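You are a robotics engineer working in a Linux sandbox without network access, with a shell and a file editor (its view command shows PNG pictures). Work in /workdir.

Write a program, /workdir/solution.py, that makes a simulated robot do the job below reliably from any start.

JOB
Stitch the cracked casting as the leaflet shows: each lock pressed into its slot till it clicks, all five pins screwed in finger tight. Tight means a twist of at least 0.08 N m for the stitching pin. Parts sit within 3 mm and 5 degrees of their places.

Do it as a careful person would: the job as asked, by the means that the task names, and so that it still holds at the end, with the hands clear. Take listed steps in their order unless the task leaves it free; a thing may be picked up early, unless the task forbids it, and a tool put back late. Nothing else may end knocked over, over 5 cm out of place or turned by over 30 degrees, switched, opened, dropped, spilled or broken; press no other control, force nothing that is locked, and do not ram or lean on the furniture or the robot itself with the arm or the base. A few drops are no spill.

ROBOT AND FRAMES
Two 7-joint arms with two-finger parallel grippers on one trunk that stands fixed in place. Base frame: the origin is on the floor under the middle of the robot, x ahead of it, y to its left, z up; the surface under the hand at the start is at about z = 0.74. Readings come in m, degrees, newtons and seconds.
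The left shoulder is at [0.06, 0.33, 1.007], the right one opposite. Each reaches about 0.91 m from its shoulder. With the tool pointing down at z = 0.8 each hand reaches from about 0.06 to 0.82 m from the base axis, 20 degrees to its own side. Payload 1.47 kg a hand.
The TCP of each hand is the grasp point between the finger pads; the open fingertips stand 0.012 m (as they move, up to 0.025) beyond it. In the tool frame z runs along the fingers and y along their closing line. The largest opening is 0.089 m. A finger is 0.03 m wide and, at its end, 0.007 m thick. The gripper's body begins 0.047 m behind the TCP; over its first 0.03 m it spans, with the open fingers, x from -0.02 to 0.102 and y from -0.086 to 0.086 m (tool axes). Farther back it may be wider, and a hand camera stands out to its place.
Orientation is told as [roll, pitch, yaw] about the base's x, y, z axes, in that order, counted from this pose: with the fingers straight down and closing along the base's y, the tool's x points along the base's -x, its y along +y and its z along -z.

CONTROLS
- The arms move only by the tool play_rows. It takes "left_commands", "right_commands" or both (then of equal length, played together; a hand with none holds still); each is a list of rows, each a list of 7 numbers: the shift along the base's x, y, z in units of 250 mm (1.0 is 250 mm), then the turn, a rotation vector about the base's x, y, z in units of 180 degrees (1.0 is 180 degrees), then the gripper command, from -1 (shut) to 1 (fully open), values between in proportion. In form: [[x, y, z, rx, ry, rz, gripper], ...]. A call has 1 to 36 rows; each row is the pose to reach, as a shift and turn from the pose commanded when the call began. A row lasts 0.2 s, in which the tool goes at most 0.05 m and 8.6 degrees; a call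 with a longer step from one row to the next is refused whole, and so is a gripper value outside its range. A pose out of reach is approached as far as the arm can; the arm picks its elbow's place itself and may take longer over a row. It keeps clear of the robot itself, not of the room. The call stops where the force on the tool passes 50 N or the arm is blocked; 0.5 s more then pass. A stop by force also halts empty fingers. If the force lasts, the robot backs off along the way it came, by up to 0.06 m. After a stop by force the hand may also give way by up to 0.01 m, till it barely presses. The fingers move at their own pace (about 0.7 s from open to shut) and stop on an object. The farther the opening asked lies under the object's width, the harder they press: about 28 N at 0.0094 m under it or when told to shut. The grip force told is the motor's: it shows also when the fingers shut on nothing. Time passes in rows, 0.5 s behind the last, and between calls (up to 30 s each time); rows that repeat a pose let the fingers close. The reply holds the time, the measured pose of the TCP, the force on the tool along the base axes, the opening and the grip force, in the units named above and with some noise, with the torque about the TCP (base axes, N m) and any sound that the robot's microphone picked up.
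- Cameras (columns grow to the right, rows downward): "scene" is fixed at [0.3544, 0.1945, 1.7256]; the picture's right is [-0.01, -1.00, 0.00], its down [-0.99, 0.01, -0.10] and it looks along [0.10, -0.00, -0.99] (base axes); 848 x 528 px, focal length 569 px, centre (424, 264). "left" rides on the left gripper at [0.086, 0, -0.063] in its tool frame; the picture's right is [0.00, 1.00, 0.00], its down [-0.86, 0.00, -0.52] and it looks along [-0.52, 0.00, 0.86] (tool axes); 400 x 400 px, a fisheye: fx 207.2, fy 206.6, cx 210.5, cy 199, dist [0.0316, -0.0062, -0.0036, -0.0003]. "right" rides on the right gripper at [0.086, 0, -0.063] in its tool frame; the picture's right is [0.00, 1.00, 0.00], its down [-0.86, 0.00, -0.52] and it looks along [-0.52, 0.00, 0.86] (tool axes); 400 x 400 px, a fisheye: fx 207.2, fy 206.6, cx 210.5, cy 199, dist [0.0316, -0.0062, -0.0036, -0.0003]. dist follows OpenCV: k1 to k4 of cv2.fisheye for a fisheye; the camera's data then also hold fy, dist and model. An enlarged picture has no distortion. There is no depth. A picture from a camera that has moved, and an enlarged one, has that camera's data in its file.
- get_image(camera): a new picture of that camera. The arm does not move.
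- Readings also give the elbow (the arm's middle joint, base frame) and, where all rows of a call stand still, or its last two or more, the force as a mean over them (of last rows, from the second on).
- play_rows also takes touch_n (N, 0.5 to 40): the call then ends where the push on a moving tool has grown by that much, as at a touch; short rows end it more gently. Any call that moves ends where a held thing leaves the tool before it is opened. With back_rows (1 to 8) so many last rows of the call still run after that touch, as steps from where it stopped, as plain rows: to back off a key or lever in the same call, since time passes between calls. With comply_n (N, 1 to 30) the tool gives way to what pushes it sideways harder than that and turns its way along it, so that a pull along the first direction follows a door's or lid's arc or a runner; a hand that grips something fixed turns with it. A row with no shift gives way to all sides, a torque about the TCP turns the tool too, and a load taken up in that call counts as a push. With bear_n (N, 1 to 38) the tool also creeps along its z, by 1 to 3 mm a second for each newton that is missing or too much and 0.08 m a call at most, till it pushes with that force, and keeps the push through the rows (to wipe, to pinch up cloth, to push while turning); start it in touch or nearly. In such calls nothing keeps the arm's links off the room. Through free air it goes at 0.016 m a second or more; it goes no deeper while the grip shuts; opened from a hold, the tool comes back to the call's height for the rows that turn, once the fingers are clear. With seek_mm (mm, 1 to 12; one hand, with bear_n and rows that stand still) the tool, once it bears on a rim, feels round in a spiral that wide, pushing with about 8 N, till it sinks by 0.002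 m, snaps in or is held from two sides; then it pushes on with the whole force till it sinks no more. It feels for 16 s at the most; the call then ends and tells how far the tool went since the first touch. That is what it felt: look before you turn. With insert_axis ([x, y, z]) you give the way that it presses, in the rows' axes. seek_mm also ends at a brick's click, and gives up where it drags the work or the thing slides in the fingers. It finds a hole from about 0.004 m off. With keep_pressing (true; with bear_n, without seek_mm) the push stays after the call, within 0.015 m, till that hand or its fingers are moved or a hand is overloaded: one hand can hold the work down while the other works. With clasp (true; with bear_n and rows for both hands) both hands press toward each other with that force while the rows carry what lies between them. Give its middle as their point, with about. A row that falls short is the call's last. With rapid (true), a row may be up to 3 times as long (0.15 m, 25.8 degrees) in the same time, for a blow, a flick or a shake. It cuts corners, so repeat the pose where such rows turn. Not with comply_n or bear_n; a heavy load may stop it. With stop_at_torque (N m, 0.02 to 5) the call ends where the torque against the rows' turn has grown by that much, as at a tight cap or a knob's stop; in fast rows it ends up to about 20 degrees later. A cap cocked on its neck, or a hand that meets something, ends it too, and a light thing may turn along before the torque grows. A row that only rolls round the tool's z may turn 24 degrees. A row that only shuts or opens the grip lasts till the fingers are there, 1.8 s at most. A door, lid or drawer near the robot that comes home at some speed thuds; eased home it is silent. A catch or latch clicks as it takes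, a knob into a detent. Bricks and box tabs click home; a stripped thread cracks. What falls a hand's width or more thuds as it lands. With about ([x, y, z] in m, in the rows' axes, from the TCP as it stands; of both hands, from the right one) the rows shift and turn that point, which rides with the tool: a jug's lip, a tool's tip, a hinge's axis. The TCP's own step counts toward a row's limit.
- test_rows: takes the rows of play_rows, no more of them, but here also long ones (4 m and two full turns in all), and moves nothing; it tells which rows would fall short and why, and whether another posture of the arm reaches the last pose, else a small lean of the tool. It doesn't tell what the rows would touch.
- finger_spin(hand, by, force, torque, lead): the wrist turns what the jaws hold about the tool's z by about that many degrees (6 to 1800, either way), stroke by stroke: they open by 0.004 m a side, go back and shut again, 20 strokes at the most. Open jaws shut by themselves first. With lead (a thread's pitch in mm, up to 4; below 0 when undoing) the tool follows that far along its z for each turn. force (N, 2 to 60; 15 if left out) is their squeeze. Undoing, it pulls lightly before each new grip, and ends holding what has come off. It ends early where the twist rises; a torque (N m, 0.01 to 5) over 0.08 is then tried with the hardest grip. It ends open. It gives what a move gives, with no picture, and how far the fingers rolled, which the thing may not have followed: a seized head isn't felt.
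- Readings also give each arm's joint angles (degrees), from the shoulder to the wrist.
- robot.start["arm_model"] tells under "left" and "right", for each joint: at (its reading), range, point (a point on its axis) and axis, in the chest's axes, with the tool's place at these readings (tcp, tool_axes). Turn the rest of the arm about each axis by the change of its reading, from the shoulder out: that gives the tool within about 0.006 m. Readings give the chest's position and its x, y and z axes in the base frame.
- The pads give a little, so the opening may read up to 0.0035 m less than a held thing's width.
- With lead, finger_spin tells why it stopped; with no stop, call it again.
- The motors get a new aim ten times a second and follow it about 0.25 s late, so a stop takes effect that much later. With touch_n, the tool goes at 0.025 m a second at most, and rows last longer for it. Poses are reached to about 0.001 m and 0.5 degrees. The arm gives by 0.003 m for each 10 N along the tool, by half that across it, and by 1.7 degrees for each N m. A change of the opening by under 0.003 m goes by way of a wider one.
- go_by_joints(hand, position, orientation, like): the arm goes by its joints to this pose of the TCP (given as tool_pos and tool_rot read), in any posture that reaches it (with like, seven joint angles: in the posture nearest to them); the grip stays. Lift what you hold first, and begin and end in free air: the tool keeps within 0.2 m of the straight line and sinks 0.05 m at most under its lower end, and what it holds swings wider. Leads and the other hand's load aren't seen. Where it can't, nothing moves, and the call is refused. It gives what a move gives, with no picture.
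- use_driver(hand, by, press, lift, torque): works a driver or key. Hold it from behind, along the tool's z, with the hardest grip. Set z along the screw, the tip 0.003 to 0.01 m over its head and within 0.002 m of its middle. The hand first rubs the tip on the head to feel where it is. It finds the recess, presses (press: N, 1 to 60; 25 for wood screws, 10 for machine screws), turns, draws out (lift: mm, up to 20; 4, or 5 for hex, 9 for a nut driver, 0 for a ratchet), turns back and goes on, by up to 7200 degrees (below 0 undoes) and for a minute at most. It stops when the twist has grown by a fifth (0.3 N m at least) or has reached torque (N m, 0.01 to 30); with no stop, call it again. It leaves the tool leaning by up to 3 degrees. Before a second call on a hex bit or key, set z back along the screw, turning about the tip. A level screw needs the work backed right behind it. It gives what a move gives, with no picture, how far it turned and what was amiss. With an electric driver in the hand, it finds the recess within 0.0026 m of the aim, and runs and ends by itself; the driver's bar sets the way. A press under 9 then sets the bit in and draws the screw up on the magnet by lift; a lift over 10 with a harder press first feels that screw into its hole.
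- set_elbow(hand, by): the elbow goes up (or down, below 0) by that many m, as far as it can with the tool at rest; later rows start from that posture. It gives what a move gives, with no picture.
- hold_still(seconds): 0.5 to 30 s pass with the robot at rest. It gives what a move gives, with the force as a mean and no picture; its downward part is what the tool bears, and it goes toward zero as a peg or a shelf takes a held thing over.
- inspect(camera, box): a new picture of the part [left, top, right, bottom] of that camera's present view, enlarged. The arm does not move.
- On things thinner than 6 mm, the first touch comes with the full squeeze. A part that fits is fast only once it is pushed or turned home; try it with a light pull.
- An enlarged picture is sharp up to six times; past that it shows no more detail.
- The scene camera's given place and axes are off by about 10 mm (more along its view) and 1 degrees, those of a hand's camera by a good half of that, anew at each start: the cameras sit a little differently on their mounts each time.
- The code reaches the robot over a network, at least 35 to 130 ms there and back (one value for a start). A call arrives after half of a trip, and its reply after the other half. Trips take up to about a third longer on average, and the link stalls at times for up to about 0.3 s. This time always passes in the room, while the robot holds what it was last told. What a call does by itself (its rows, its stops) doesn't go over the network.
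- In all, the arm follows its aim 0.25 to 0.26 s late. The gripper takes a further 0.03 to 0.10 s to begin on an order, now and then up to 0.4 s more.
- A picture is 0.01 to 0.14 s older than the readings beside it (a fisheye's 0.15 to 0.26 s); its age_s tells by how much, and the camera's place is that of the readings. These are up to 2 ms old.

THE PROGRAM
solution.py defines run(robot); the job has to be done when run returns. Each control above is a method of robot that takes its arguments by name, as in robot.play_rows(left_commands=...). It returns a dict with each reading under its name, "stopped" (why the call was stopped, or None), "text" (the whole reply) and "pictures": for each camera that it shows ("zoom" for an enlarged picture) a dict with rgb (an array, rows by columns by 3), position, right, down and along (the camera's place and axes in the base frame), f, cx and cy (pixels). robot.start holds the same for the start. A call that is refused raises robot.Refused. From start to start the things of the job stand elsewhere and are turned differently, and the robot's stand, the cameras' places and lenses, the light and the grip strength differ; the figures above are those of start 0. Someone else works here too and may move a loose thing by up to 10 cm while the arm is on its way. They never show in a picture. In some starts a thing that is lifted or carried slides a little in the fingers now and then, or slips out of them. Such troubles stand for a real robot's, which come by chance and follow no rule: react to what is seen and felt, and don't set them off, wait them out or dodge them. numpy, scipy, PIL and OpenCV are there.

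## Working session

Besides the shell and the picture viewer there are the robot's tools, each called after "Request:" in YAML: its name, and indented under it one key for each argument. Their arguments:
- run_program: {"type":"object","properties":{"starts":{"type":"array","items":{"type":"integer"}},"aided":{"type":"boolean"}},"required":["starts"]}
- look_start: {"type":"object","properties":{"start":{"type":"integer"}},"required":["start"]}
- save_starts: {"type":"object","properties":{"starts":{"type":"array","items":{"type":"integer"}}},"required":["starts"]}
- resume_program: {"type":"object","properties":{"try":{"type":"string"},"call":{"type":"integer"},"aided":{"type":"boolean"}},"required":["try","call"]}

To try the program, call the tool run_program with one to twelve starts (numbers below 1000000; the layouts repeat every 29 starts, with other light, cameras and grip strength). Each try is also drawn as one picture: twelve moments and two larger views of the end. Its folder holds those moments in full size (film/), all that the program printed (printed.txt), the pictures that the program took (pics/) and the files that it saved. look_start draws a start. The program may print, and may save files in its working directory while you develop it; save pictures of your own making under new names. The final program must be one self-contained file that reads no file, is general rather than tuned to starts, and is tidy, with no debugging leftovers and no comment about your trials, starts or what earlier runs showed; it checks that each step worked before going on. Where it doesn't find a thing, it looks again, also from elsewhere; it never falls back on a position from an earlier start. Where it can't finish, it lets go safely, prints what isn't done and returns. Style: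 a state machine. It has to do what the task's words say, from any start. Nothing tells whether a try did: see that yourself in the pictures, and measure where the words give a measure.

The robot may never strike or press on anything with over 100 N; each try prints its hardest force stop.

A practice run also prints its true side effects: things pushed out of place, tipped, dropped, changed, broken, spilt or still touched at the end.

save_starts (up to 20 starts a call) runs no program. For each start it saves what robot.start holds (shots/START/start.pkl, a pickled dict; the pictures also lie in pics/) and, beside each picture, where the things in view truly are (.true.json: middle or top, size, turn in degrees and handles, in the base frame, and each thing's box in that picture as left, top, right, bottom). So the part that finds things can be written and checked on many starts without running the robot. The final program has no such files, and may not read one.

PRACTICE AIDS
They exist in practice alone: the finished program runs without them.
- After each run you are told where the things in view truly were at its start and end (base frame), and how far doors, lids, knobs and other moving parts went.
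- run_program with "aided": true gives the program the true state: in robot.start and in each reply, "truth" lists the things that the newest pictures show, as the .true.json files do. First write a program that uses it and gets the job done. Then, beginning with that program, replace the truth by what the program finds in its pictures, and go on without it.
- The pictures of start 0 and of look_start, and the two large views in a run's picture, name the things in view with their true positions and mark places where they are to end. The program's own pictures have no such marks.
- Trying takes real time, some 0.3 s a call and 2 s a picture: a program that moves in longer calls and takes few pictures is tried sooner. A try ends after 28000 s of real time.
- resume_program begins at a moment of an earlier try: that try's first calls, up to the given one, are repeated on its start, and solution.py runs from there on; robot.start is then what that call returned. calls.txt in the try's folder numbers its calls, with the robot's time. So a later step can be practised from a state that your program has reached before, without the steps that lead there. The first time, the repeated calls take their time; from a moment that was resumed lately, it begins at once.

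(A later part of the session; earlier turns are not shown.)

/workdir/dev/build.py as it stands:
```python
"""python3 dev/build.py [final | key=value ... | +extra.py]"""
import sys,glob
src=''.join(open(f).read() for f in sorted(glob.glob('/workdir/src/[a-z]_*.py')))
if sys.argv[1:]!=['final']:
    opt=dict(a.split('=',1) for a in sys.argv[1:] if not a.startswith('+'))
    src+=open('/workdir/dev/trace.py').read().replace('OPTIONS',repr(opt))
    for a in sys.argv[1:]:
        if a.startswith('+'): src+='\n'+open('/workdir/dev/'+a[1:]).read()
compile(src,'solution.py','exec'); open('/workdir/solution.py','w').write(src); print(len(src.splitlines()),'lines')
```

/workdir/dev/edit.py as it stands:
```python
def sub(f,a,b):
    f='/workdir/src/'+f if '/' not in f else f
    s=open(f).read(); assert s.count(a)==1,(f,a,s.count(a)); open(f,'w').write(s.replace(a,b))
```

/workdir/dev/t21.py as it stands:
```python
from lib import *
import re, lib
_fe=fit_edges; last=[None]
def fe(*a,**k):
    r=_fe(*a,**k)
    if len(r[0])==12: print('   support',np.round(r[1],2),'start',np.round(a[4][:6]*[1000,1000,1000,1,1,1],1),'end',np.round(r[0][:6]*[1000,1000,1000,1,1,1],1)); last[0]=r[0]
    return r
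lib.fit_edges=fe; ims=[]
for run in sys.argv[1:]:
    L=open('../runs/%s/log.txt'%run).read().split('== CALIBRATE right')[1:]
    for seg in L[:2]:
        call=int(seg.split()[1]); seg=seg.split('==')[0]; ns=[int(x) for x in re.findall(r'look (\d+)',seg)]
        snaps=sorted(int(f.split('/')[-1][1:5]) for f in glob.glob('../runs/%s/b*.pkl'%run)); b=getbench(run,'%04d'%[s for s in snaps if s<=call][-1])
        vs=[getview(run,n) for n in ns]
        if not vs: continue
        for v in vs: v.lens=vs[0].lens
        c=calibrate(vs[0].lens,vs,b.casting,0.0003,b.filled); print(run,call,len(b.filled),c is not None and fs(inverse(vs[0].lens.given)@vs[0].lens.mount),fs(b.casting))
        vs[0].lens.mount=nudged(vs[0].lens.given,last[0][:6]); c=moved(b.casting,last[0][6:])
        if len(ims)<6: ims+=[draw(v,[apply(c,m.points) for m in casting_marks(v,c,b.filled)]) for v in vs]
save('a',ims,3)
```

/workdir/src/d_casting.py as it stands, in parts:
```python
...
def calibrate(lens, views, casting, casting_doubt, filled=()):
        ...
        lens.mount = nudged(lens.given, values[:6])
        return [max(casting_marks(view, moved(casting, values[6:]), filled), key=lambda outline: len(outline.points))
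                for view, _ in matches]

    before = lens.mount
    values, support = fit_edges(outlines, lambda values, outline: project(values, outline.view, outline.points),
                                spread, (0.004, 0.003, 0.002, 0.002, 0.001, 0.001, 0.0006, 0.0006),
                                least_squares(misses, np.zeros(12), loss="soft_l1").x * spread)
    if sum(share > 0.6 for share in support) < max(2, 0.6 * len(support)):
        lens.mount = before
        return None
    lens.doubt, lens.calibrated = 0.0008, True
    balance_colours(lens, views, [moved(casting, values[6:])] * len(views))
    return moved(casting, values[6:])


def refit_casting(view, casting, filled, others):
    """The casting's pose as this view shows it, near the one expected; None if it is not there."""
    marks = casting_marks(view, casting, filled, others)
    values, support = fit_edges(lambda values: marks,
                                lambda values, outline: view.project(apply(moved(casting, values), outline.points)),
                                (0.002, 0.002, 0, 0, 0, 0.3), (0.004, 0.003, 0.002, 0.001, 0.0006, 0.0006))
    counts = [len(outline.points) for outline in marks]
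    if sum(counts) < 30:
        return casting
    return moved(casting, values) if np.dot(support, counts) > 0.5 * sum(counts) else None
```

```bash
cd /workdir/dev; cat > e50.py <<'EOF'
from edit import sub
sub('d_casting.py',"if sum(share > 0.6 for share in support) < max(2, 0.6 * len(support)):","if sum(share > (0.42 if filled else 0.6) for share in support) < max(2, 0.6 * len(support)):")
sub('d_casting.py',"(0.002, 0.002, 0, 0, 0, 0.3), (0.004","(0.002, 0.002, 0, 0, 0, 0.2), (0.004")
sub('d_casting.py',"np.dot(support, counts) > 0.5 * sum(counts)","np.dot(support, counts) > 0.42 * sum(counts)")
EOF
python3 e50.py; python3 t21.py 013_start5 2>&1 | tail; cd ..; python3 dev/build.py; cat dev/trace.py; cat dev/brief.py
```

```text
   support [0.72 0.62 0.55 0.37 0.53 0.64] start [-9.5 -5.5  6.7 -0.   1.6  0.3] end [-3.  -3.9  3.7 -0.2 -0.4 -0.3]
013_start5 474 10 (-0.0030 -0.0039 0.0037|-0.2 -0.4 -0.3) (0.6317 0.0702 0.7660|0.0 0.0 0.4)
   support [0.71 0.59 0.64 0.44 0.63 0.57] start [-4.2 -3.3  6.   0.7 -0.1 -0.1] end [-2.7 -4.3  4.  -0.3 -0.4 -0.2]
013_start5 503 10 (-0.0027 -0.0043 0.0040|-0.3 -0.4 -0.2) (0.6317 0.0702 0.7660|0.0 0.0 0.4)
2013 lines


# ======================= development tracing (not part of the final file)
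import pickle as _pk, time as _tm, traceback as _tb
_LOG = open('log.txt', 'w'); _T = [0.0]; _N = [0]; _OPT = dict(OPTIONS)
def _p(*a):
    print('%7.1f' % _T[0], *a, file=_LOG, flush=True)
def _f(F): return '(%.4f %.4f %.4f|%s)' % (*F[:3, 3], ' '.join('%.1f' % v for v in Rotation.from_matrix(F[:3, :3]).as_euler('xyz', degrees=True)))
def _s(r): return None if r is None else '%s %s like %.2f sup %.2f' % (r.shape.name, _f(r.frame), r.likeness, r.support)
_print = print
def print(*a, **k):
    _print(*a, **k)
    if 'file' not in k: _print('%7.1f' % _T[0], '!!!', *a, file=_LOG, flush=True)
_call = Hand.call; _TRUTH = [None]
def _tcall(self, control, **kw):
    r = _call(self, control, **kw); _T[0] = r.get('t', _T[0]); _N[0] += 1; s = self.side
    if r.get('truth'): _TRUTH[0] = r['truth']
    extra = [l[:160] for l in r['text'].split('\n') if l and not l.startswith(('left_', 'right_', 'chest', 't:', 'left joints', 'right joints'))]
    if control in ('get_image', 'inspect'): return r
    if control == 'test_rows':
        if 'every row' not in r['text']: _p('   test', extra)
        return r
    n = len(kw.get(s + '_commands', []))
    _p('  ', _N[0], s[0], control[:5], n or '', {k: v for k, v in kw.items() if not k.endswith('commands') and k != 'hand' and k != 'seconds'} or '', r[s + '_tool_pos'], r[s + '_tool_rot'], 'w', r[s + '_grip_width'], 'F', r[s + '_wrist_force'], 'Mz', r[s + '_moment'][2], 'j7 %.0f/%.0f' % (self.roll, self.roll_at(self.tool)), extra or '')
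    return r
Hand.call = _tcall
_look = Hand.look; _V = [0]
def _tlook(self, point=None, radius=0.0):
    v = _look(self, point, radius); _V[0] += 1; v.n = _V[0]
    pic = dict(v.picture); pic['rgb'] = cv2.imencode('.png', np.ascontiguousarray(pic['rgb']))[1]
    _pk.dump(dict(pic=pic, tool=v.tool, opening=v.opening, lens=dict(self.lens.__dict__), point=point, side=self.side, truth=_TRUTH[0], state=_STATE[0], t=_T[0]), open('v%03d.pkl' % v.n, 'wb'))
    _p('   look', v.n, 'call', _N[0], None if point is None else np.round(point, 3))
    return v
Hand.look = _tlook
def _near(r):
    if r is None or not _TRUTH[0]: return ''
    c = [t for t in _TRUTH[0] if 'stitching' in t['name']]
    if not c: return ''
    t = min(c, key=lambda t: np.linalg.norm(t['centre'] - r.middle))
    return 'TRUE %s err %s yaw %s tilt %s' % (t['name'][:6], np.round(1000 * (r.middle - t['centre']), 1), t['yaw'], t['tilt'])
def _wrap(name, show):
    g = globals()[name]
    def w(*a, **k):
        t = _tm.process_time(); r = g(*a, **k); _p('   ' + name, show(r, a), '%.1fs' % (_tm.process_time() - t)); return r
    globals()[name] = w
_wrap('locate', lambda r, a: (_s(r), _near(r)))
_wrap('locate_held', lambda r, a: (_s(r), 'moved', np.round(1000 * (r.frame - a[1])[:3, 3] @ a[2].tool[:3, :3], 1).tolist(), np.round(turn_between(a[1], r.frame) @ a[2].tool[:3, :3], 1).tolist(), _near(r)))
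_wrap('locate_seated', lambda r, a: (_s(r), _near(r)))
_wrap('match_casting_near', lambda r, a: round(r[0], 2))
_wrap('refit_casting', lambda r, a: None if r is None else (np.round(1000 * (r - a[1])[:3, 3], 2).tolist(), round(turn_between(a[1], r)[2], 2)))
_wrap('calibrate', lambda r, a: None if r is None else (_f(r), _f(inverse(a[0].given) @ a[0].mount), a[0].gains))
_STATE = [None]
def _state(name):
    g = getattr(Job, name)
    def w(self):
        _STATE[0] = name; b = self.bench; t = _tm.process_time()
        _p('==', name.upper(), self.hand.side, 'call', _N[0], 'done', len(b.done))
        _pk.dump(dict(casting=b.casting, leaflet=b.leaflet, mat=b.mat and tuple(b.mat), rack=b.rack and tuple(b.rack), loose=[(p.shape.name, p.frame) for p in b.loose], filled=[SEATS.index(s) for s in b.filled], done=[SEATS.index(s) for s in b.done], lenses=[dict(h.lens.__dict__) for h in self.hands], hand=self.hand.side), open('b%04d_%s.pkl' % (_N[0], name), 'wb')) if name in ('choose', 'search', 'recover') else None
        try: r = g(self)
        except Trouble: raise
        except Exception: _p(_tb.format_exc()); raise
        if name in ('search', 'find_casting'): _p('   map', 'casting', _f(b.casting), 'leaflet', b.leaflet is not None and _f(b.leaflet), 'rack', b.rack and _f(b.rack.frame), 'mat', b.mat and (_f(b.mat.frame), b.mat.half), 'missing', [(s.name, n) for s, n in b.missing().items()])
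        if name in ('choose', 'examine') and r in (State.EXAMINE, State.PICK):
            G = self.grip; _p('   grip', G.hand.side, _s(G.part), 'cost %.1f width %.4f open %.3f pitch %.0f bank %.0f held' % (G.cost, G.width, G.opening, math.degrees(math.atan2(G.tool[2, 0], -G.tool[2, 2])), math.degrees(math.asin(G.tool[2, 1]))), np.round(1000 * G.held[:3, 3], 1), 'cpu %.1f' % (_tm.process_time() - t))
        if name in ('carry', 'align') and self.place: _p('   place', self.place.seat and self.place.seat.name, 'cost %.1f' % self.place.cost, _f(self.place.tool))
        if _OPT.get('stop') and eval(_OPT['stop'], globals(), dict(job=self, name=name, b=b)): return State.LEAVE if name != 'leave' else r
        return r
    setattr(Job, name, w)
for _st in State:
    if _st is not State.END: _state(_st.name.lower())
"""python3 dev/brief.py RUNGLOB : one line for each part's handling, and all troubles"""
import sys,glob,re
for f in sorted(glob.glob('/workdir/runs/%s/log.txt'%sys.argv[1])):
    print('#####',f.split('/')[-2]); line=''; L=open(f).read().split('\n')
    for l in L:
        m=re.match(r'\s*([\d.]+) == (\w+) (\w+) call (\d+)',l)
        if m:
            t,st,h,c=m.groups()
            if st=='CHOOSE': print(line); line='%4.0f c%s %s'%(float(t),c,h[0])
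            elif st not in('EXAMINE','PICK','CARRY','ALIGN','INSERT','PRESS','VERIFY','SCREW'): line+=' '+st
        elif '   grip ' in l:
            m=re.search(r'grip (\w)\w+ (\w+).*?\|(\S+) (\S+) .*cost (\S+) width (\S+) open (\S+) pitch (\S+) bank (\S+)',l); g=' [%s %s%s c%s p%s b%s]'%(m[1],m[2],'' if abs(float(m[3]))+abs(float(m[4]))<3 else ' tilt'+m[3],m[5],m[8],m[9])
            line=re.sub(r' \[[^\[]*\]$','',line)+g
        elif 'locate_held' in l:
            m=re.search(r"sup (\S+)', 'moved', \[(.*?)\], \[(.*?)\]",l); line+=' held(%s|%s|%s)'%(m[1],m[2].replace(',',''),m[3].replace(',',''))
        elif 'seek_mm' in l: line+=' SEEK'
        elif 'heard' in l: line+=' '+re.search(r"heard: ([^'\"]*)",l)[1]
        elif '!!!' in l: line+=' <<'+l.split('!!! ')[1]+'>>'
        elif 'Traceback' in l: line+=' TRACEBACK'
    print(line, 'end', L[-2][:8])
```

Request:
run_program:
  starts: [0,14,2,26,6,7,9,10]
  aided: true

```text
start 0: the program ran to its end; ended at 1021 s after 562 calls; force stops 0; side effects: none; picture: runs/015_start0/film.png
truly, at the start (base frame, m): medium stitching lock middle [0.514, 0.322, 0.748], turned -88.0 degrees; long stitching lock middle [0.621, 0.454, 0.748], turned 42.0 degrees; long stitching lock middle [0.416, 0.403, 0.748], turned 177.0 degrees; medium stitching lock middle [0.442, 0.308, 0.748], turned 174.0 degrees; short stitching lock middle [0.461, 0.22, 0.748], turned 82.0 degrees; short stitching lock middle [0.513, 0.424, 0.748], turned -175.0 degrees; stitching pin middle [0.626, -0.007, 0.759], turned -161.0 degrees; stitching pin middle [0.44, -0.104, 0.759], turned 104.0 degrees; stitching pin middle [0.481, 0.036, 0.759], turned -62.0 degrees; stitching pin middle [0.677, 0.169, 0.759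], turned 10.0 degrees; stitching pin middle [0.411, 0.111, 0.759], turned 9.0 degrees; pin rack middle [0.592, -0.065, 0.749], turned -90.0 degrees; cracked casting middle [0.582, 0.17, 0.753], turned -90.0 degrees; brass wire wheel middle [0.427, -0.247, 0.747], turned -56.0 degrees; brass wire wheel middle [0.532, -0.247, 0.747], turned -39.0 degrees; red nylon wheel middle [0.427, -0.341, 0.747], turned -22.0 degrees
truly, at the end (base frame, m): medium stitching lock middle [0.571, 0.275, 0.765], turned -90.0 degrees; long stitching lock middle [0.58, 0.191, 0.765], turned 90.0 degrees; long stitching lock middle [0.578, 0.233, 0.765], turned 90.0 degrees; medium stitching lock middle [0.593, 0.149, 0.765], turned 90.0 degrees; short stitching lock middle [0.588, 0.107, 0.765], turned 90.0 degrees; short stitching lock middle [0.586, 0.065, 0.765], turned 89.0 degrees; stitching pin middle [0.575, 0.254, 0.771], turned -130.0 degrees; stitching pin middle [0.586, 0.086, 0.771], turned -173.0 degrees; stitching pin middle [0.592, 0.128, 0.771], turned 8.0 degrees; stitching pin middle [0.578, 0.212, 0.771], turned 9.0 degrees; stitching pin middle [0.587, 0.17, 0.771], turned 70.0 degrees; steel wire wheel middle [0.427, -0.435, 0.747], turned -73.0 degrees; brush head gearbox middle [0.5, -0.585, 0.81], turned -90.0 degrees; red nylon wheel middle [0.427, -0.341, 0.747], turned -22.0 degrees; red nylon wheel middle [0.532, -0.435, 0.747], turned -5.0 degrees; spacer collar middle [0.397, -0.72, 0.747], turned -90.0 degrees
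CARRY: the long lock has slipped out
All six locks are pressed in and all five pins are tight.

start 14: the program ran to its end; ended at 1002 s after 592 calls; force stops 0; side effects: none; picture: runs/015_start14/film.png
truly, at the start (base frame, m): medium stitching lock middle [0.687, 0.32, 0.748], turned -138.0 degrees; long stitching lock middle [0.652, 0.402, 0.748], turned 112.0 degrees; long stitching lock middle [0.762, 0.434, 0.748], turned 117.0 degrees; medium stitching lock middle [0.48, 0.14, 0.748], turned 43.0 degrees; short stitching lock middle [0.551, 0.256, 0.748], turned -126.0 degrees; short stitching lock middle [0.523, 0.425, 0.748], turned 32.0 degrees; stitching pin middle [0.504, -0.15, 0.759], turned -127.0 degrees; stitching pin middle [0.826, -0.172, 0.759], turned -98.0 degrees; stitching pin middle [0.688, -0.254, 0.759], turned 103.0 degrees; stitching pin middle [0.648, -0.25, 0.759], turned 69.0 degrees; stitching pin middle [0.45, -0.198, 0.759], turned -54.0 degrees; steel wire wheel middle [0.477, -0.535, 0.747], turned -73.0 degrees; red nylon wheel middle [0.477, -0.441, 0.747], turned -22.0 degrees; brush head gearbox middle [0.55, -0.685, 0.81], turned -90.0 degrees; red nylon wheel middle [0.582, -0.535, 0.747], turned -5.0 degrees; steel wire wheel middle [0.582, -0.441, 0.747], turned -90.0 degrees
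truly, at the end (base frame, m): medium stitching lock middle [0.643, 0.049, 0.765], turned -90.0 degrees; long stitching lock middle [0.628, 0.133, 0.765], turned 90.0 degrees; long stitching lock middle [0.63, 0.091, 0.765], turned 90.0 degrees; medium stitching lock middle [0.621, 0.175, 0.765], turned 90.0 degrees; short stitching lock middle [0.638, 0.007, 0.765], turned -90.0 degrees; short stitching lock middle [0.636, -0.035, 0.765], turned -90.0 degrees; stitching pin middle [0.628, 0.112, 0.771], turned -108.0 degrees; stitching pin middle [0.636, -0.014, 0.771], turned -89.0 degrees; stitching pin middle [0.642, 0.028, 0.771], turned 129.0 degrees; stitching pin middle [0.637, 0.07, 0.771], turned 89.0 degrees; stitching pin middle [0.625, 0.154, 0.771], turned 7.0 degrees; steel wire wheel middle [0.477, -0.535, 0.747], turned -73.0 degrees; red nylon wheel middle [0.477, -0.441, 0.747], turned -22.0 degrees; wooden caddy middle [0.417, 0.675, 0.762], turned -90.0 degrees; brass wire wheel middle [0.477, -0.347, 0.747], turned -56.0 degrees; red nylon wheel middle [0.582, -0.535, 0.747], turned -5.0 degrees
INSERT: the medium lock has slipped out
PICK: the short lock has slipped out
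INSERT: the pin stopped 2.6 mm deep
All six locks are pressed in and all five pins are tight.

start 2: the program ran to its end; ended at 941 s after 535 calls; force stops 0; side effects: none; picture: runs/015_start2/film.png
truly, at the start (base frame, m): medium stitching lock middle [0.791, 0.47, 0.748], turned -121.0 degrees; long stitching lock middle [0.513, 0.447, 0.748], turned -172.0 degrees; long stitching lock middle [0.662, 0.55, 0.748], turned -33.0 degrees; medium stitching lock middle [0.469, 0.206, 0.748], turned -155.0 degrees; short stitching lock middle [0.626, 0.388, 0.748], turned 49.0 degrees; short stitching lock middle [0.668, 0.468, 0.748], turned -31.0 degrees; stitching pin middle [0.393, 0.185, 0.759], turned 39.0 degrees; stitching pin middle [0.783, -0.105, 0.759], turned 138.0 degrees; stitching pin middle [0.68, 0.254, 0.759], turned -14.0 degrees; stitching pin middle [0.425, 0.284, 0.759], turned 36.0 degrees; stitching pin middle [0.518, -0.033, 0.759], turned 49.0 degrees; pin rack middle [0.513, 0.014, 0.749], turned -102.0 degrees; brass wire wheel middle [0.427, -0.197, 0.747], turned -56.0 degrees; brass wire wheel middle [0.532, -0.197, 0.747], turned -39.0 degrees; cracked casting middle [0.582, 0.22, 0.753], turned -90.0 degrees; red nylon wheel middle [0.427, -0.291, 0.747], turned -22.0 degrees
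truly, at the end (base frame, m): medium stitching lock middle [0.593, 0.199, 0.765], turned -90.0 degrees; long stitching lock middle [0.578, 0.283, 0.765], turned -90.0 degrees; long stitching lock middle [0.58, 0.241, 0.765], turned -90.0 degrees; medium stitching lock middle [0.571, 0.325, 0.765], turned -90.0 degrees; short stitching lock middle [0.588, 0.157, 0.765], turned 90.0 degrees; short stitching lock middle [0.586, 0.115, 0.765], turned -89.0 degrees; stitching pin middle [0.578, 0.262, 0.771], turned 89.0 degrees; stitching pin middle [0.586, 0.136, 0.771], turned 150.0 degrees; stitching pin middle [0.592, 0.178, 0.771], turned -48.0 degrees; stitching pin middle [0.575, 0.304, 0.771], turned 90.0 degrees; stitching pin middle [0.587, 0.22, 0.771], turned 130.0 degrees; brush head gearbox middle [0.5, -0.535, 0.81], turned -90.0 degrees; steel wire wheel middle [0.427, -0.385, 0.747], turned -73.0 degrees; spacer collar middle [0.397, -0.67, 0.747], turned -90.0 degrees; spacer collar middle [0.462, -0.67, 0.747], turned -21.0 degrees; red nylon wheel middle [0.427, -0.291, 0.747], turned -22.0 degrees
All six locks are pressed in and all five pins are tight.

start 26: the program ran to its end; ended at 996 s after 568 calls; force stops 0; side effects: none; picture: runs/015_start26/film.png
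truly, at the start (base frame, m): medium stitching lock middle [0.46, 0.257, 0.748], turned 123.0 degrees; long stitching lock middle [0.774, 0.384, 0.748], turned 62.0 degrees; long stitching lock middle [0.64, 0.39, 0.748], turned -78.0 degrees; medium stitching lock middle [0.733, 0.017, 0.748], turned -173.0 degrees; short stitching lock middle [0.594, 0.308, 0.748], turned 141.0 degrees; short stitching lock middle [0.515, 0.002, 0.748], turned 134.0 degrees; stitching pin middle [0.45, 0.019, 0.759], turned -170.0 degrees; stitching pin middle [0.779, -0.166, 0.759], turned 179.0 degrees; stitching pin middle [0.492, -0.244, 0.759], turned 139.0 degrees; stitching pin middle [0.751, -0.044, 0.759], turned -125.0 degrees; stitching pin middle [0.488, -0.052, 0.759], turned 38.0 degrees; steel wire wheel middle [0.477, -0.535, 0.747], turned -73.0 degrees; red nylon wheel middle [0.477, -0.441, 0.747], turned -22.0 degrees; red nylon wheel middle [0.582, -0.535, 0.747], turned -5.0 degrees; brush head gearbox middle [0.55, -0.685, 0.81], turned -90.0 degrees; steel wire wheel middle [0.582, -0.441, 0.747], turned -90.0 degrees
truly, at the end (base frame, m): medium stitching lock middle [0.643, 0.049, 0.765], turned 90.0 degrees; long stitching lock middle [0.63, 0.091, 0.765], turned 90.0 degrees; long stitching lock middle [0.628, 0.133, 0.765], turned -90.0 degrees; medium stitching lock middle [0.621, 0.175, 0.765], turned -90.0 degrees; short stitching lock middle [0.636, -0.035, 0.765], turned 90.0 degrees; short stitching lock middle [0.638, 0.007, 0.765], turned 89.0 degrees; stitching pin middle [0.625, 0.154, 0.771], turned -109.0 degrees; stitching pin middle [0.636, -0.014, 0.771], turned -170.0 degrees; stitching pin middle [0.637, 0.07, 0.771], turned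 169.0 degrees; stitching pin middle [0.642, 0.028, 0.771], turned -131.0 degrees; stitching pin middle [0.628, 0.112, 0.771], turned 130.0 degrees; steel wire wheel middle [0.477, -0.535, 0.747], turned -73.0 degrees; red nylon wheel middle [0.477, -0.441, 0.747], turned -22.0 degrees; wooden caddy middle [0.417, 0.675, 0.762], turned -90.0 degrees; brass wire wheel middle [0.477, -0.347, 0.747], turned -56.0 degrees; red nylon wheel middle [0.582, -0.535, 0.747], turned -5.0 degrees
INSERT: the pin stopped 2.6 mm deep
INSERT: the pin stopped 0.2 mm deep
INSERT: the pin stopped -0.1 mm deep
INSERT: the pin stopped -0.0 mm deep
All six locks are pressed in and all five pins are tight.

start 6: the program ran to its end; ended at 954 s after 545 calls; force stops 0; side effects: none; picture: runs/015_start6/film.png
truly, at the start (base frame, m): medium stitching lock middle [0.668, 0.464, 0.748], turned 54.0 degrees; long stitching lock middle [0.556, 0.355, 0.748], turned 34.0 degrees; long stitching lock middle [0.427, 0.061, 0.748], turned 158.0 degrees; medium stitching lock middle [0.539, 0.438, 0.748], turned 155.0 degrees; short stitching lock middle [0.448, 0.16, 0.748], turned -128.0 degrees; short stitching lock middle [0.672, 0.305, 0.748], turned -178.0 degrees; stitching pin middle [0.542, -0.205, 0.759], turned -76.0 degrees; stitching pin middle [0.609, -0.206, 0.759], turned 45.0 degrees; stitching pin middle [0.771, -0.173, 0.759], turned 156.0 degrees; stitching pin middle [0.704, -0.062, 0.759], turned 79.0 degrees; stitching pin middle [0.393, -0.095, 0.759], turned 92.0 degrees; cracked casting middle [0.582, 0.12, 0.753], turned -90.0 degrees; pin rack middle [0.592, -0.115, 0.749], turned -90.0 degrees; brass wire wheel middle [0.427, -0.297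, 0.747], turned -56.0 degrees; brass wire wheel middle [0.532, -0.297, 0.747], turned -39.0 degrees; red nylon wheel middle [0.427, -0.391, 0.747], turned -22.0 degrees
truly, at the end (base frame, m): medium stitching lock middle [0.571, 0.225, 0.765], turned 90.0 degrees; long stitching lock middle [0.58, 0.141, 0.765], turned -90.0 degrees; long stitching lock middle [0.578, 0.183, 0.765], turned 90.0 degrees; medium stitching lock middle [0.593, 0.099, 0.765], turned 90.0 degrees; short stitching lock middle [0.588, 0.057, 0.765], turned -90.0 degrees; short stitching lock middle [0.586, 0.015, 0.765], turned 90.0 degrees; stitching pin middle [0.578, 0.162, 0.771], turned -50.0 degrees; stitching pin middle [0.592, 0.078, 0.771], turned 70.0 degrees; stitching pin middle [0.586, 0.036, 0.771], turned 171.0 degrees; stitching pin middle [0.587, 0.12, 0.771], turned 91.0 degrees; stitching pin middle [0.575, 0.204, 0.771], turned 130.0 degrees; steel wire wheel middle [0.427, -0.485, 0.747], turned -73.0 degrees; red nylon wheel middle [0.427, -0.391, 0.747], turned -22.0 degrees; brush head gearbox middle [0.5, -0.635, 0.81], turned -90.0 degrees; red nylon wheel middle [0.532, -0.485, 0.747], turned -5.0 degrees; wooden caddy middle [0.367, 0.725, 0.762], turned -90.0 degrees
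All six locks are pressed in and all five pins are tight.

start 7: the program ran to its end; ended at 1048 s after 615 calls; force stops 0; side effects: none; picture: runs/015_start7/film.png
truly, at the start (base frame, m): medium stitching lock middle [0.581, 0.435, 0.748], turned 53.0 degrees; long stitching lock middle [0.5, 0.424, 0.748], turned 162.0 degrees; long stitching lock middle [0.396, 0.4, 0.748], turned 78.0 degrees; medium stitching lock middle [0.415, 0.263, 0.748], turned 50.0 degrees; short stitching lock middle [0.509, 0.35, 0.748], turned 105.0 degrees; short stitching lock middle [0.44, 0.482, 0.748], turned -104.0 degrees; stitching pin middle [0.424, -0.137, 0.759], turned 176.0 degrees; stitching pin middle [0.414, -0.061, 0.759], turned -38.0 degrees; stitching pin middle [0.714, -0.081, 0.759], turned 111.0 degrees; stitching pin middle [0.514, -0.157, 0.759], turned -74.0 degrees; stitching pin middle [0.662, -0.134, 0.759], turned -161.0 degrees; pin rack middle [0.542, -0.065, 0.749], turned -90.0 degrees; brass wire wheel middle [0.482, -0.247, 0.747], turned -39.0 degrees; brass wire wheel middle [0.377, -0.247, 0.747], turned -56.0 degrees; cracked casting middle [0.532, 0.17, 0.753], turned -90.0 degrees; steel wire wheel middle [0.482, -0.341, 0.747], turned -90.0 degrees
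truly, at the end (base frame, m): medium stitching lock middle [0.543, 0.149, 0.765], turned 90.0 degrees; long stitching lock middle [0.53, 0.191, 0.765], turned 90.0 degrees; long stitching lock middle [0.528, 0.233, 0.765], turned 90.0 degrees; medium stitching lock middle [0.521, 0.275, 0.765], turned 90.0 degrees; short stitching lock middle [0.538, 0.107, 0.765], turned 89.0 degrees; short stitching lock middle [0.536, 0.065, 0.765], turned -90.0 degrees; stitching pin middle [0.525, 0.254, 0.771], turned -111.0 degrees; stitching pin middle [0.528, 0.212, 0.771], turned 70.0 degrees; stitching pin middle [0.542, 0.128, 0.771], turned 130.0 degrees; stitching pin middle [0.537, 0.17, 0.771], turned 10.0 degrees; stitching pin middle [0.536, 0.086, 0.771], turned -151.0 degrees; steel wire wheel middle [0.377, -0.435, 0.747], turned -73.0 degrees; brush head gearbox middle [0.45, -0.585, 0.81], turned -90.0 degrees; red nylon wheel middle [0.482, -0.435, 0.747], turned -5.0 degrees; red nylon wheel middle [0.377, -0.341, 0.747], turned -22.0 degrees; spacer collar middle [0.347, -0.72, 0.747], turned -90.0 degrees
All six locks are pressed in and all five pins are tight.

start 9: the program ran to its end; ended at 777 s after 577 calls; force stops 0; side effects: none; picture: runs/015_start9/film.png
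truly, at the start (base frame, m): medium stitching lock middle [0.497, 0.227, 0.748], turned 150.0 degrees; long stitching lock middle [0.789, 0.406, 0.748], turned 173.0 degrees; long stitching lock middle [0.642, 0.402, 0.748], turned 94.0 degrees; medium stitching lock middle [0.859, 0.379, 0.748], turned -97.0 degrees; short stitching lock middle [0.726, 0.371, 0.748], turned 146.0 degrees; short stitching lock middle [0.591, 0.482, 0.748], turned -101.0 degrees; stitching pin middle [0.562, 0.071, 0.759], turned 120.0 degrees; stitching pin middle [0.806, 0.094, 0.759], turned 153.0 degrees; stitching pin middle [0.583, 0.133, 0.759], turned -141.0 degrees; stitching pin middle [0.6, -0.098, 0.76], turned -57.0 degrees; stitching pin middle [0.528, 0.114, 0.759], turned 165.0 degrees; brass wire wheel middle [0.527, -0.297, 0.747], turned -56.0 degrees; pin rack middle [0.691, -0.119, 0.749], turned -92.0 degrees
truly, at the end (base frame, m): medium stitching lock middle [0.693, 0.099, 0.765], turned 90.0 degrees; long stitching lock middle [0.68, 0.141, 0.765], turned 90.0 degrees; long stitching lock middle [0.678, 0.183, 0.765], turned 90.0 degrees; medium stitching lock middle [0.671, 0.225, 0.765], turned -90.0 degrees; short stitching lock middle [0.686, 0.015, 0.765], turned 90.0 degrees; short stitching lock middle [0.688, 0.057, 0.765], turned -90.0 degrees; stitching pin middle [0.562, 0.071, 0.759], turned 120.0 degrees; stitching pin middle [0.806, 0.094, 0.759], turned 153.0 degrees; stitching pin middle [0.583, 0.133, 0.759], turned -141.0 degrees; stitching pin middle [0.6, -0.098, 0.76], turned -57.0 degrees; stitching pin middle [0.528, 0.114, 0.759], turned 165.0 degrees; steel wire wheel middle [0.527, -0.485, 0.747], turned -73.0 degrees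; red nylon wheel middle [0.527, -0.391, 0.747], turned -22.0 degrees; wooden caddy middle [0.467, 0.725, 0.762], turned -90.0 degrees; brass wire wheel middle [0.527, -0.297, 0.747], turned -56.0 degrees; brush head gearbox middle [0.6, -0.635, 0.81], turned -90.0 degrees
 is not fast yet, 0.2 mm over its place
VERIFY: short lock 2 is not fast yet, 0.1 mm over its place
VERIFY: short lock 2 is not fast yet, 0.1 mm over its place
VERIFY: short lock 2 is not fast yet, 0.1 mm over its place
VERIFY: short lock 2 is not fast yet, 0.1 mm over its place
VERIFY: short lock 2 is not fast yet, 0.1 mm over its place
VERIFY: short lock 2 is not fast yet, 0.1 mm over its place
VERIFY: short lock 2 is not fast yet, 0.2 mm over its place
VERIFY: short lock 2 is not fast yet, 0.1 mm over its place
VERIFY: short lock 2 is not fast yet, 0.2 mm over its place
VERIFY: short lock 2 is not fast yet, 0.2 mm over its place
VERIFY: short lock 2 is not fast yet, 0.1 mm over its place
VERIFY: short lock 2 is not fast yet, 0.1 mm over its place
VERIFY: short lock 2 is not fast yet, 0.1 mm over its place
VERIFY: short lock 2 is not fast yet, 0.1 mm over its place
VERIFY: short lock 2 is not fast yet, 0.1 mm over its place
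VERIFY: short lock 2 is not fast yet, -0.0 mm over its place
VERIFY: short lock 2 is not fast yet, 0.1 mm over its place
VERIFY: short lock 2 is not fast yet, 0.1 mm over its place
VERIFY: short lock 2 is not fast yet, 0.2 mm over its place
VERIFY: short lock 2 is not fast yet, 0.0 mm over its place
VERIFY: short lock 2 is not fast yet, 0.1 mm over its place
VERIFY: short lock 2 is not fast yet, 0.2 mm over its place
VERIFY: short lock 2 is not fast yet, 0.1 mm over its place
VERIFY: short lock 2 is not fast yet, 0.2 mm over its place
VERIFY: short lock 2 is not fast yet, 0.1 mm over its place
VERIFY: short lock 2 is not fast yet, 0.2 mm over its place
VERIFY: short lock 2 is not fast yet, -0.0 mm over its place
VERIFY: short lock 2 is not fast yet, 0.1 mm over its place
VERIFY: short lock 2 is not fast yet, 0.1 mm over its place
VERIFY: short lock 2 is not fast yet, 0.1 mm over its place
VERIFY: short lock 2 is not fast yet, 0.1 mm over its place
VERIFY: short lock 2 is not fast yet, 0.1 mm over its place
VERIFY: short lock 2 is not fast yet, 0.2 mm over its place
VERIFY: short lock 2 is not fast yet, 0.1 mm over its place
VERIFY: short lock 2 is not fast yet, 0.1 mm over its place
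VERIFY: short lock 2 is not fast yet, 0.1 mm over its place
VERIFY: short lock 2 is not fast yet, 0.2 mm over its place
VERIFY: short lock 2 is not fast yet, 0.1 mm over its place
VERIFY: short lock 2 is not fast yet, 0.2 mm over its place
VERIFY: short lock 2 is not fast yet, 0.1 mm over its place
Not done: short lock 2, pin 1, pin 2, pin 3, pin 4, pin 5

start 10: the program ran to its end; ended at 881 s after 507 calls; force stops 0; side effects: none; picture: runs/015_start10/film.png
truly, at the start (base frame, m): medium stitching lock middle [0.425, 0.115, 0.748], turned -66.0 degrees; long stitching lock middle [0.456, 0.356, 0.748], turned 179.0 degrees; long stitching lock middle [0.704, 0.444, 0.748], turned -84.0 degrees; medium stitching lock middle [0.734, 0.359, 0.748], turned -147.0 degrees; short stitching lock middle [0.567, 0.335, 0.748], turned -161.0 degrees; short stitching lock middle [0.527, 0.351, 0.748], turned -172.0 degrees; stitching pin middle [0.687, 0.104, 0.759], turned -117.0 degrees; stitching pin middle [0.482, -0.013, 0.759], turned -37.0 degrees; stitching pin middle [0.413, 0.013, 0.759], turned -165.0 degrees; stitching pin middle [0.649, -0.046, 0.759], turned 129.0 degrees; stitching pin middle [0.748, -0.187, 0.759], turned 36.0 degrees; pin rack middle [0.592, -0.115, 0.749], turned -90.0 degrees; cracked casting middle [0.582, 0.12, 0.753], turned -90.0 degrees; brass wire wheel middle [0.532, -0.297, 0.747], turned -39.0 degrees; brass wire wheel middle [0.427, -0.297, 0.747], turned -56.0 degrees; leaflet middle [0.826, 0.085, 0.873], turned -90.0 degrees
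truly, at the end (base frame, m): medium stitching lock middle [0.593, 0.099, 0.765], turned -89.0 degrees; long stitching lock middle [0.58, 0.141, 0.765], turned 90.0 degrees; long stitching lock middle [0.577, 0.183, 0.765], turned -90.0 degrees; medium stitching lock middle [0.57, 0.225, 0.765], turned 90.0 degrees; short stitching lock middle [0.586, 0.015, 0.765], turned 90.0 degrees; short stitching lock middle [0.588, 0.057, 0.765], turned 90.0 degrees; stitching pin middle [0.587, 0.12, 0.771], turned 9.0 degrees; stitching pin middle [0.578, 0.162, 0.771], turned 10.0 degrees; stitching pin middle [0.574, 0.204, 0.771], turned -109.0 degrees; stitching pin middle [0.592, 0.078, 0.771], turned -171.0 degrees; stitching pin middle [0.586, 0.036, 0.771], turned 131.0 degrees; steel wire wheel middle [0.427, -0.485, 0.747], turned -73.0 degrees; red nylon wheel middle [0.427, -0.391, 0.747], turned -22.0 degrees; brush head gearbox middle [0.5, -0.635, 0.81], turned -90.0 degrees; red nylon wheel middle [0.532, -0.485, 0.747], turned -5.0 degrees; wooden caddy middle [0.367, 0.725, 0.762], turned -90.0 degrees
All six locks are pressed in and all five pins are tight.
```

```bash
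cd /workdir; grep -n "== PRESS" runs/015_start9/log.txt | sed -n '6,7p'; awk '/== PRESS/{n++} n>=6 && n<=7' runs/015_start9/log.txt | cut -c1-260 | head -40; grep -B22 -m1 "is not fast" runs/015_start9/log.txt | cut -c1-260 | head -16
```

```text
312:  291.2 == PRESS left call 212 done 5
325:  300.3 == PRESS left call 218 done 5
  291.2 == PRESS left call 212 done 5
  292.4    213 l play_ 3  [0.6871, 0.0147, 0.8123] [-0.3, 0.2, 179.7] w 0.0003 F [0.1, 0.7, 1.1] Mz -0.03 j7 11/27 
  296.8    214 l play_ 19 {'touch_n': 20} [0.6873, 0.0126, 0.7974] [-0.3, 0.2, 179.7] w 0.0003 F [-6.3, 3.1, 13.8] Mz 0.07 j7 12/27 ['heard: snap']
  298.2    215 l play_ 4  [0.6874, 0.0139, 0.8504] [-0.3, 0.2, 179.8] w 0.0003 F [-0.4, 0.7, 0.0] Mz -0.01 j7 13/27 
  298.2 == VERIFY left call 215 done 5
  299.2    216 l hold_   [0.6877, 0.0133, 0.8516] [-0.3, 0.2, 179.7] w 0.0003 F [0.3, -0.3, -0.4] Mz 0.01 j7 13/27 
  300.3    217 l hold_   [0.6877, 0.0133, 0.8517] [-0.3, 0.2, 179.7] w 0.0003 F [0.3, 0.3, 0.4] Mz 0.02 j7 13/27 
  300.3    look 42 call 218 [0.686 0.015 0.77 ]
  300.3    refit_casting ([0.01, 0.04, 0.0], np.float64(0.09)) 0.1s
  300.3    locate_seated ('short lock (0.6862 0.0153 0.7651|0.0 0.0 0.2) like 0.84 sup 0.96', 'TRUE short  err [0.2 0.3 0.1] yaw 90.0 tilt 0') 0.1s
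  300.3 !!! VERIFY: short lock 2 is not fast yet, 0.1 mm over its place
  300.3 == RECOVER left call 218 done 5
  300.3 == CHOOSE left call 218 done 5
  300.3 == PRESS left call 218 done 5
  301.6    220 l play_ 1  [0.6853, 0.0147, 0.8085] [-0.2, -0.2, -179.8] w 0.0003 F [-0.8, 0.6, -0.2] Mz 0.02 j7 12/27 
  306.0    221 l play_ 19 {'touch_n': 26} [0.6862, 0.0142, 0.7973] [-0.2, 0.0, -179.9] w 0.0003 F [-10.9, 4.8, 19.4] Mz -0.05 j7 12/27 
  307.5    222 l play_ 4  [0.6858, 0.0133, 0.8473] [-0.2, -0.1, -179.8] w 0.0003 F [0.0, -0.1, 1.0] Mz 0.01 j7 13/27 
  307.5 == VERIFY left call 222 done 5
  308.6    223 l hold_   [0.6857, 0.0132, 0.8471] [-0.2, -0.1, -179.8] w 0.0003 F [-0.7, -0.5, -0.2] Mz 0.01 j7 13/27 
  308.6    look 43 call 224 [0.686 0.015 0.77 ]
  308.6    refit_casting ([-0.13, 0.23, 0.0], np.float64(0.04)) 0.1s
  308.6    locate_seated ('short lock (0.6861 0.0155 0.7651|0.0 0.0 0.2) like 0.84 sup 0.96', 'TRUE short  err [0.1 0.5 0.1] yaw 90.0 tilt 0') 0.1s
  308.6 !!! VERIFY: short lock 2 is not fast yet, 0.1 mm over its place
  308.6 == RECOVER left call 224 done 5
  309.6    225 l play_ 1  [0.6854, 0.0146, 0.8589] [-0.1, -0.1, -179.8] w 0.0003 F [0.8, 0.4, -1.0] Mz 0.01 j7 13/27 
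  309.6 == CHOOSE left call 225 done 5
  282.5    look 41 call 205 [0.685 0.011 0.787]
  282.5    locate_held ('short lock (0.6851 0.0113 0.7969|-0.2 -0.3 0.4) like 0.96 sup 0.93', 'moved', [-0.2, -0.1, -0.0], [0.0, 0.1, -0.1], 'TRUE short  err [ 0.1  0.3 -0.1] yaw 91.0 tilt 1') 0.1s
  282.5    refit_casting ([-0.06, -0.17, 0.0], np.float64(-0.02)) 0.1s
  282.5    place short lock 2 cost 1.1 (0.6858 0.0151 0.7922|180.0 0.0 -0.2)
  282.5 == INSERT left call 205 done 5
  284.4    206 l play_ 5 {'touch_n': 5} [0.6869, 0.0172, 0.8014] [0.2, 0.2, 179.8] w 0.0101 F [0.8, -0.6, -0.2] Mz -0.01 j7 11/26 
  285.1    207 l play_ 1  [0.6855, 0.0154, 0.8009] [-0.2, -0.3, 179.8] w 0.0101 F [-0.9, -0.6, 0.0] Mz 0.0 j7 11/27 
  285.9    208 l play_ 1  [0.6855, 0.0154, 0.8011] [-0.2, -0.3, 179.8] w 0.0101 F [0.3, -0.3, -0.4] Mz 0.03 j7 11/27 
  286.7    209 l play_ 1  [0.6854, 0.0152, 0.8013] [0.2, 0.3, 179.7] w 0.0101 F [-0.1, -0.6, -0.6] Mz 0.0 j7 11/26 
  289.5    210 l play_ 11 {'touch_n': 9} [0.6851, 0.0151, 0.7916] [0.2, 0.2, 179.8] w 0.0101 F [0.2, -0.2, 0.3] Mz -0.01 j7 10/27 
  290.5    211 l play_ 1  [0.685, 0.0161, 0.7917] [0.2, 0.2, 179.8] w 0.0203 F [-0.6, 0.3, -0.8] Mz 0.0 j7 10/26 
  291.2    212 l play_ 1  [0.684, 0.0174, 0.8085] [0.2, 0.1, 179.8] w 0.0203 F [-0.4, -0.8, -0.9] Mz 0.01 j7 10/26 
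  291.2 == PRESS left call 212 done 5
  292.4    213 l play_ 3  [0.6871, 0.0147, 0.8123] [-0.3, 0.2, 179.7] w 0.0003 F [0.1, 0.7, 1.1] Mz -0.03 j7 11/27 
  296.8    214 l play_ 19 {'touch_n': 20} [0.6873, 0.0126, 0.7974] [-0.3, 0.2, 179.7] w 0.0003 F [-6.3, 3.1, 13.8] Mz 0.07 j7 12/27 ['heard: snap']
  298.2    215 l play_ 4  [0.6874, 0.0139, 0.8504] [-0.3, 0.2, 179.8] w 0.0003 F [-0.4, 0.7, 0.0] Mz -0.01 j7 13/27 
```

```bash
cd /workdir; grep -h "touch_n': 2[0-9]\|touch_n': 3[0-9]" runs/015_start{0,2,6,7,10,14,26}/log.txt | cut -c1-230 | awk '{print $10,$11,$12,$13,$14,$15,$16,$17,$18,$19,$20,$21,$22,$23,$24,$25,$26,$27,$28,$29,$30}' | head -12; grep -h "heard" runs/015_start*/log.txt | grep -o "touch_n': [0-9]*\|heard: [a-z]*" | paste - - | sort | uniq -c
```

```text
0.7974] [0.0, 0.0, 179.5] w 0.0001 F [0.0, -0.8, 0.2] Mz 0.0 j7 33/10 ['heard: snap', "stopped in row 16 (left
0.7975] [-0.2, 0.0, 179.4] w 0.0 F [-0.2, 0.5, 1.0] Mz 0.02 j7 42/15 ['heard: snap', "stopped in row 19 (left
0.7975] [-0.3, 0.0, 179.8] w 0.0 F [-0.9, 0.9, 0.4] Mz -0.03 j7 47/19 ['heard: snap', "stopped in row 18 (left
0.7975] [-0.1, 0.0, -179.9] w 0.0 F [-1.2, -0.4, 2.2] Mz 0.02 j7 35/6 ['heard: snap', "stopped in row 16 (left
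0.7975] [0.0, -0.1, 179.8] w 0.0 F [-1.2, 0.7, 0.1] Mz 0.02 j7 48/23 ['heard: snap', "stopped in row 17 (left
0.7976] [0.0, -0.1, 179.8] w 0.0001 F [1.0, 0.4, 0.7] Mz -0.02 j7 52/27 ['heard: snap', "stopped in row 19 (left
0.7975] [0.0, -0.1, 179.9] w 0.0 F [-1.3, 0.0, 0.5] Mz -0.02 j7 12/5 ['heard: snap', "stopped in row 18 (left
0.7976] [0.2, 0.0, -179.6] w 0.0001 F [0.1, 0.0, 0.9] Mz -0.01 j7 17/10 ['heard: snap', "stopped in row 17 (left
0.7975] [0.0, -0.1, 179.8] w 0.0 F [0.5, 1.2, 1.1] Mz -0.01 j7 6/0 ['heard: snap', "stopped in row 17 (left
0.7974] [-0.2, -0.1, 179.9] w 0.0 F [-0.5, 0.7, 1.9] Mz -0.02 j7 34/14 ['heard: snap', "stopped in row 18 (left
0.7974] [0.0, -0.2, 179.9] w 0.0002 F [-2.2, -0.1, 1.0] Mz 0.01 j7 38/18 ['heard: snap', "stopped in row 17 (left
0.7973] [-0.3, -0.2, 179.9] w 0.0001 F [-0.4, 0.8, 1.9] Mz -0.02 j7 40/22 ['heard: snap', "stopped in row 17 (left
     48 touch_n': 20	heard: snap
```

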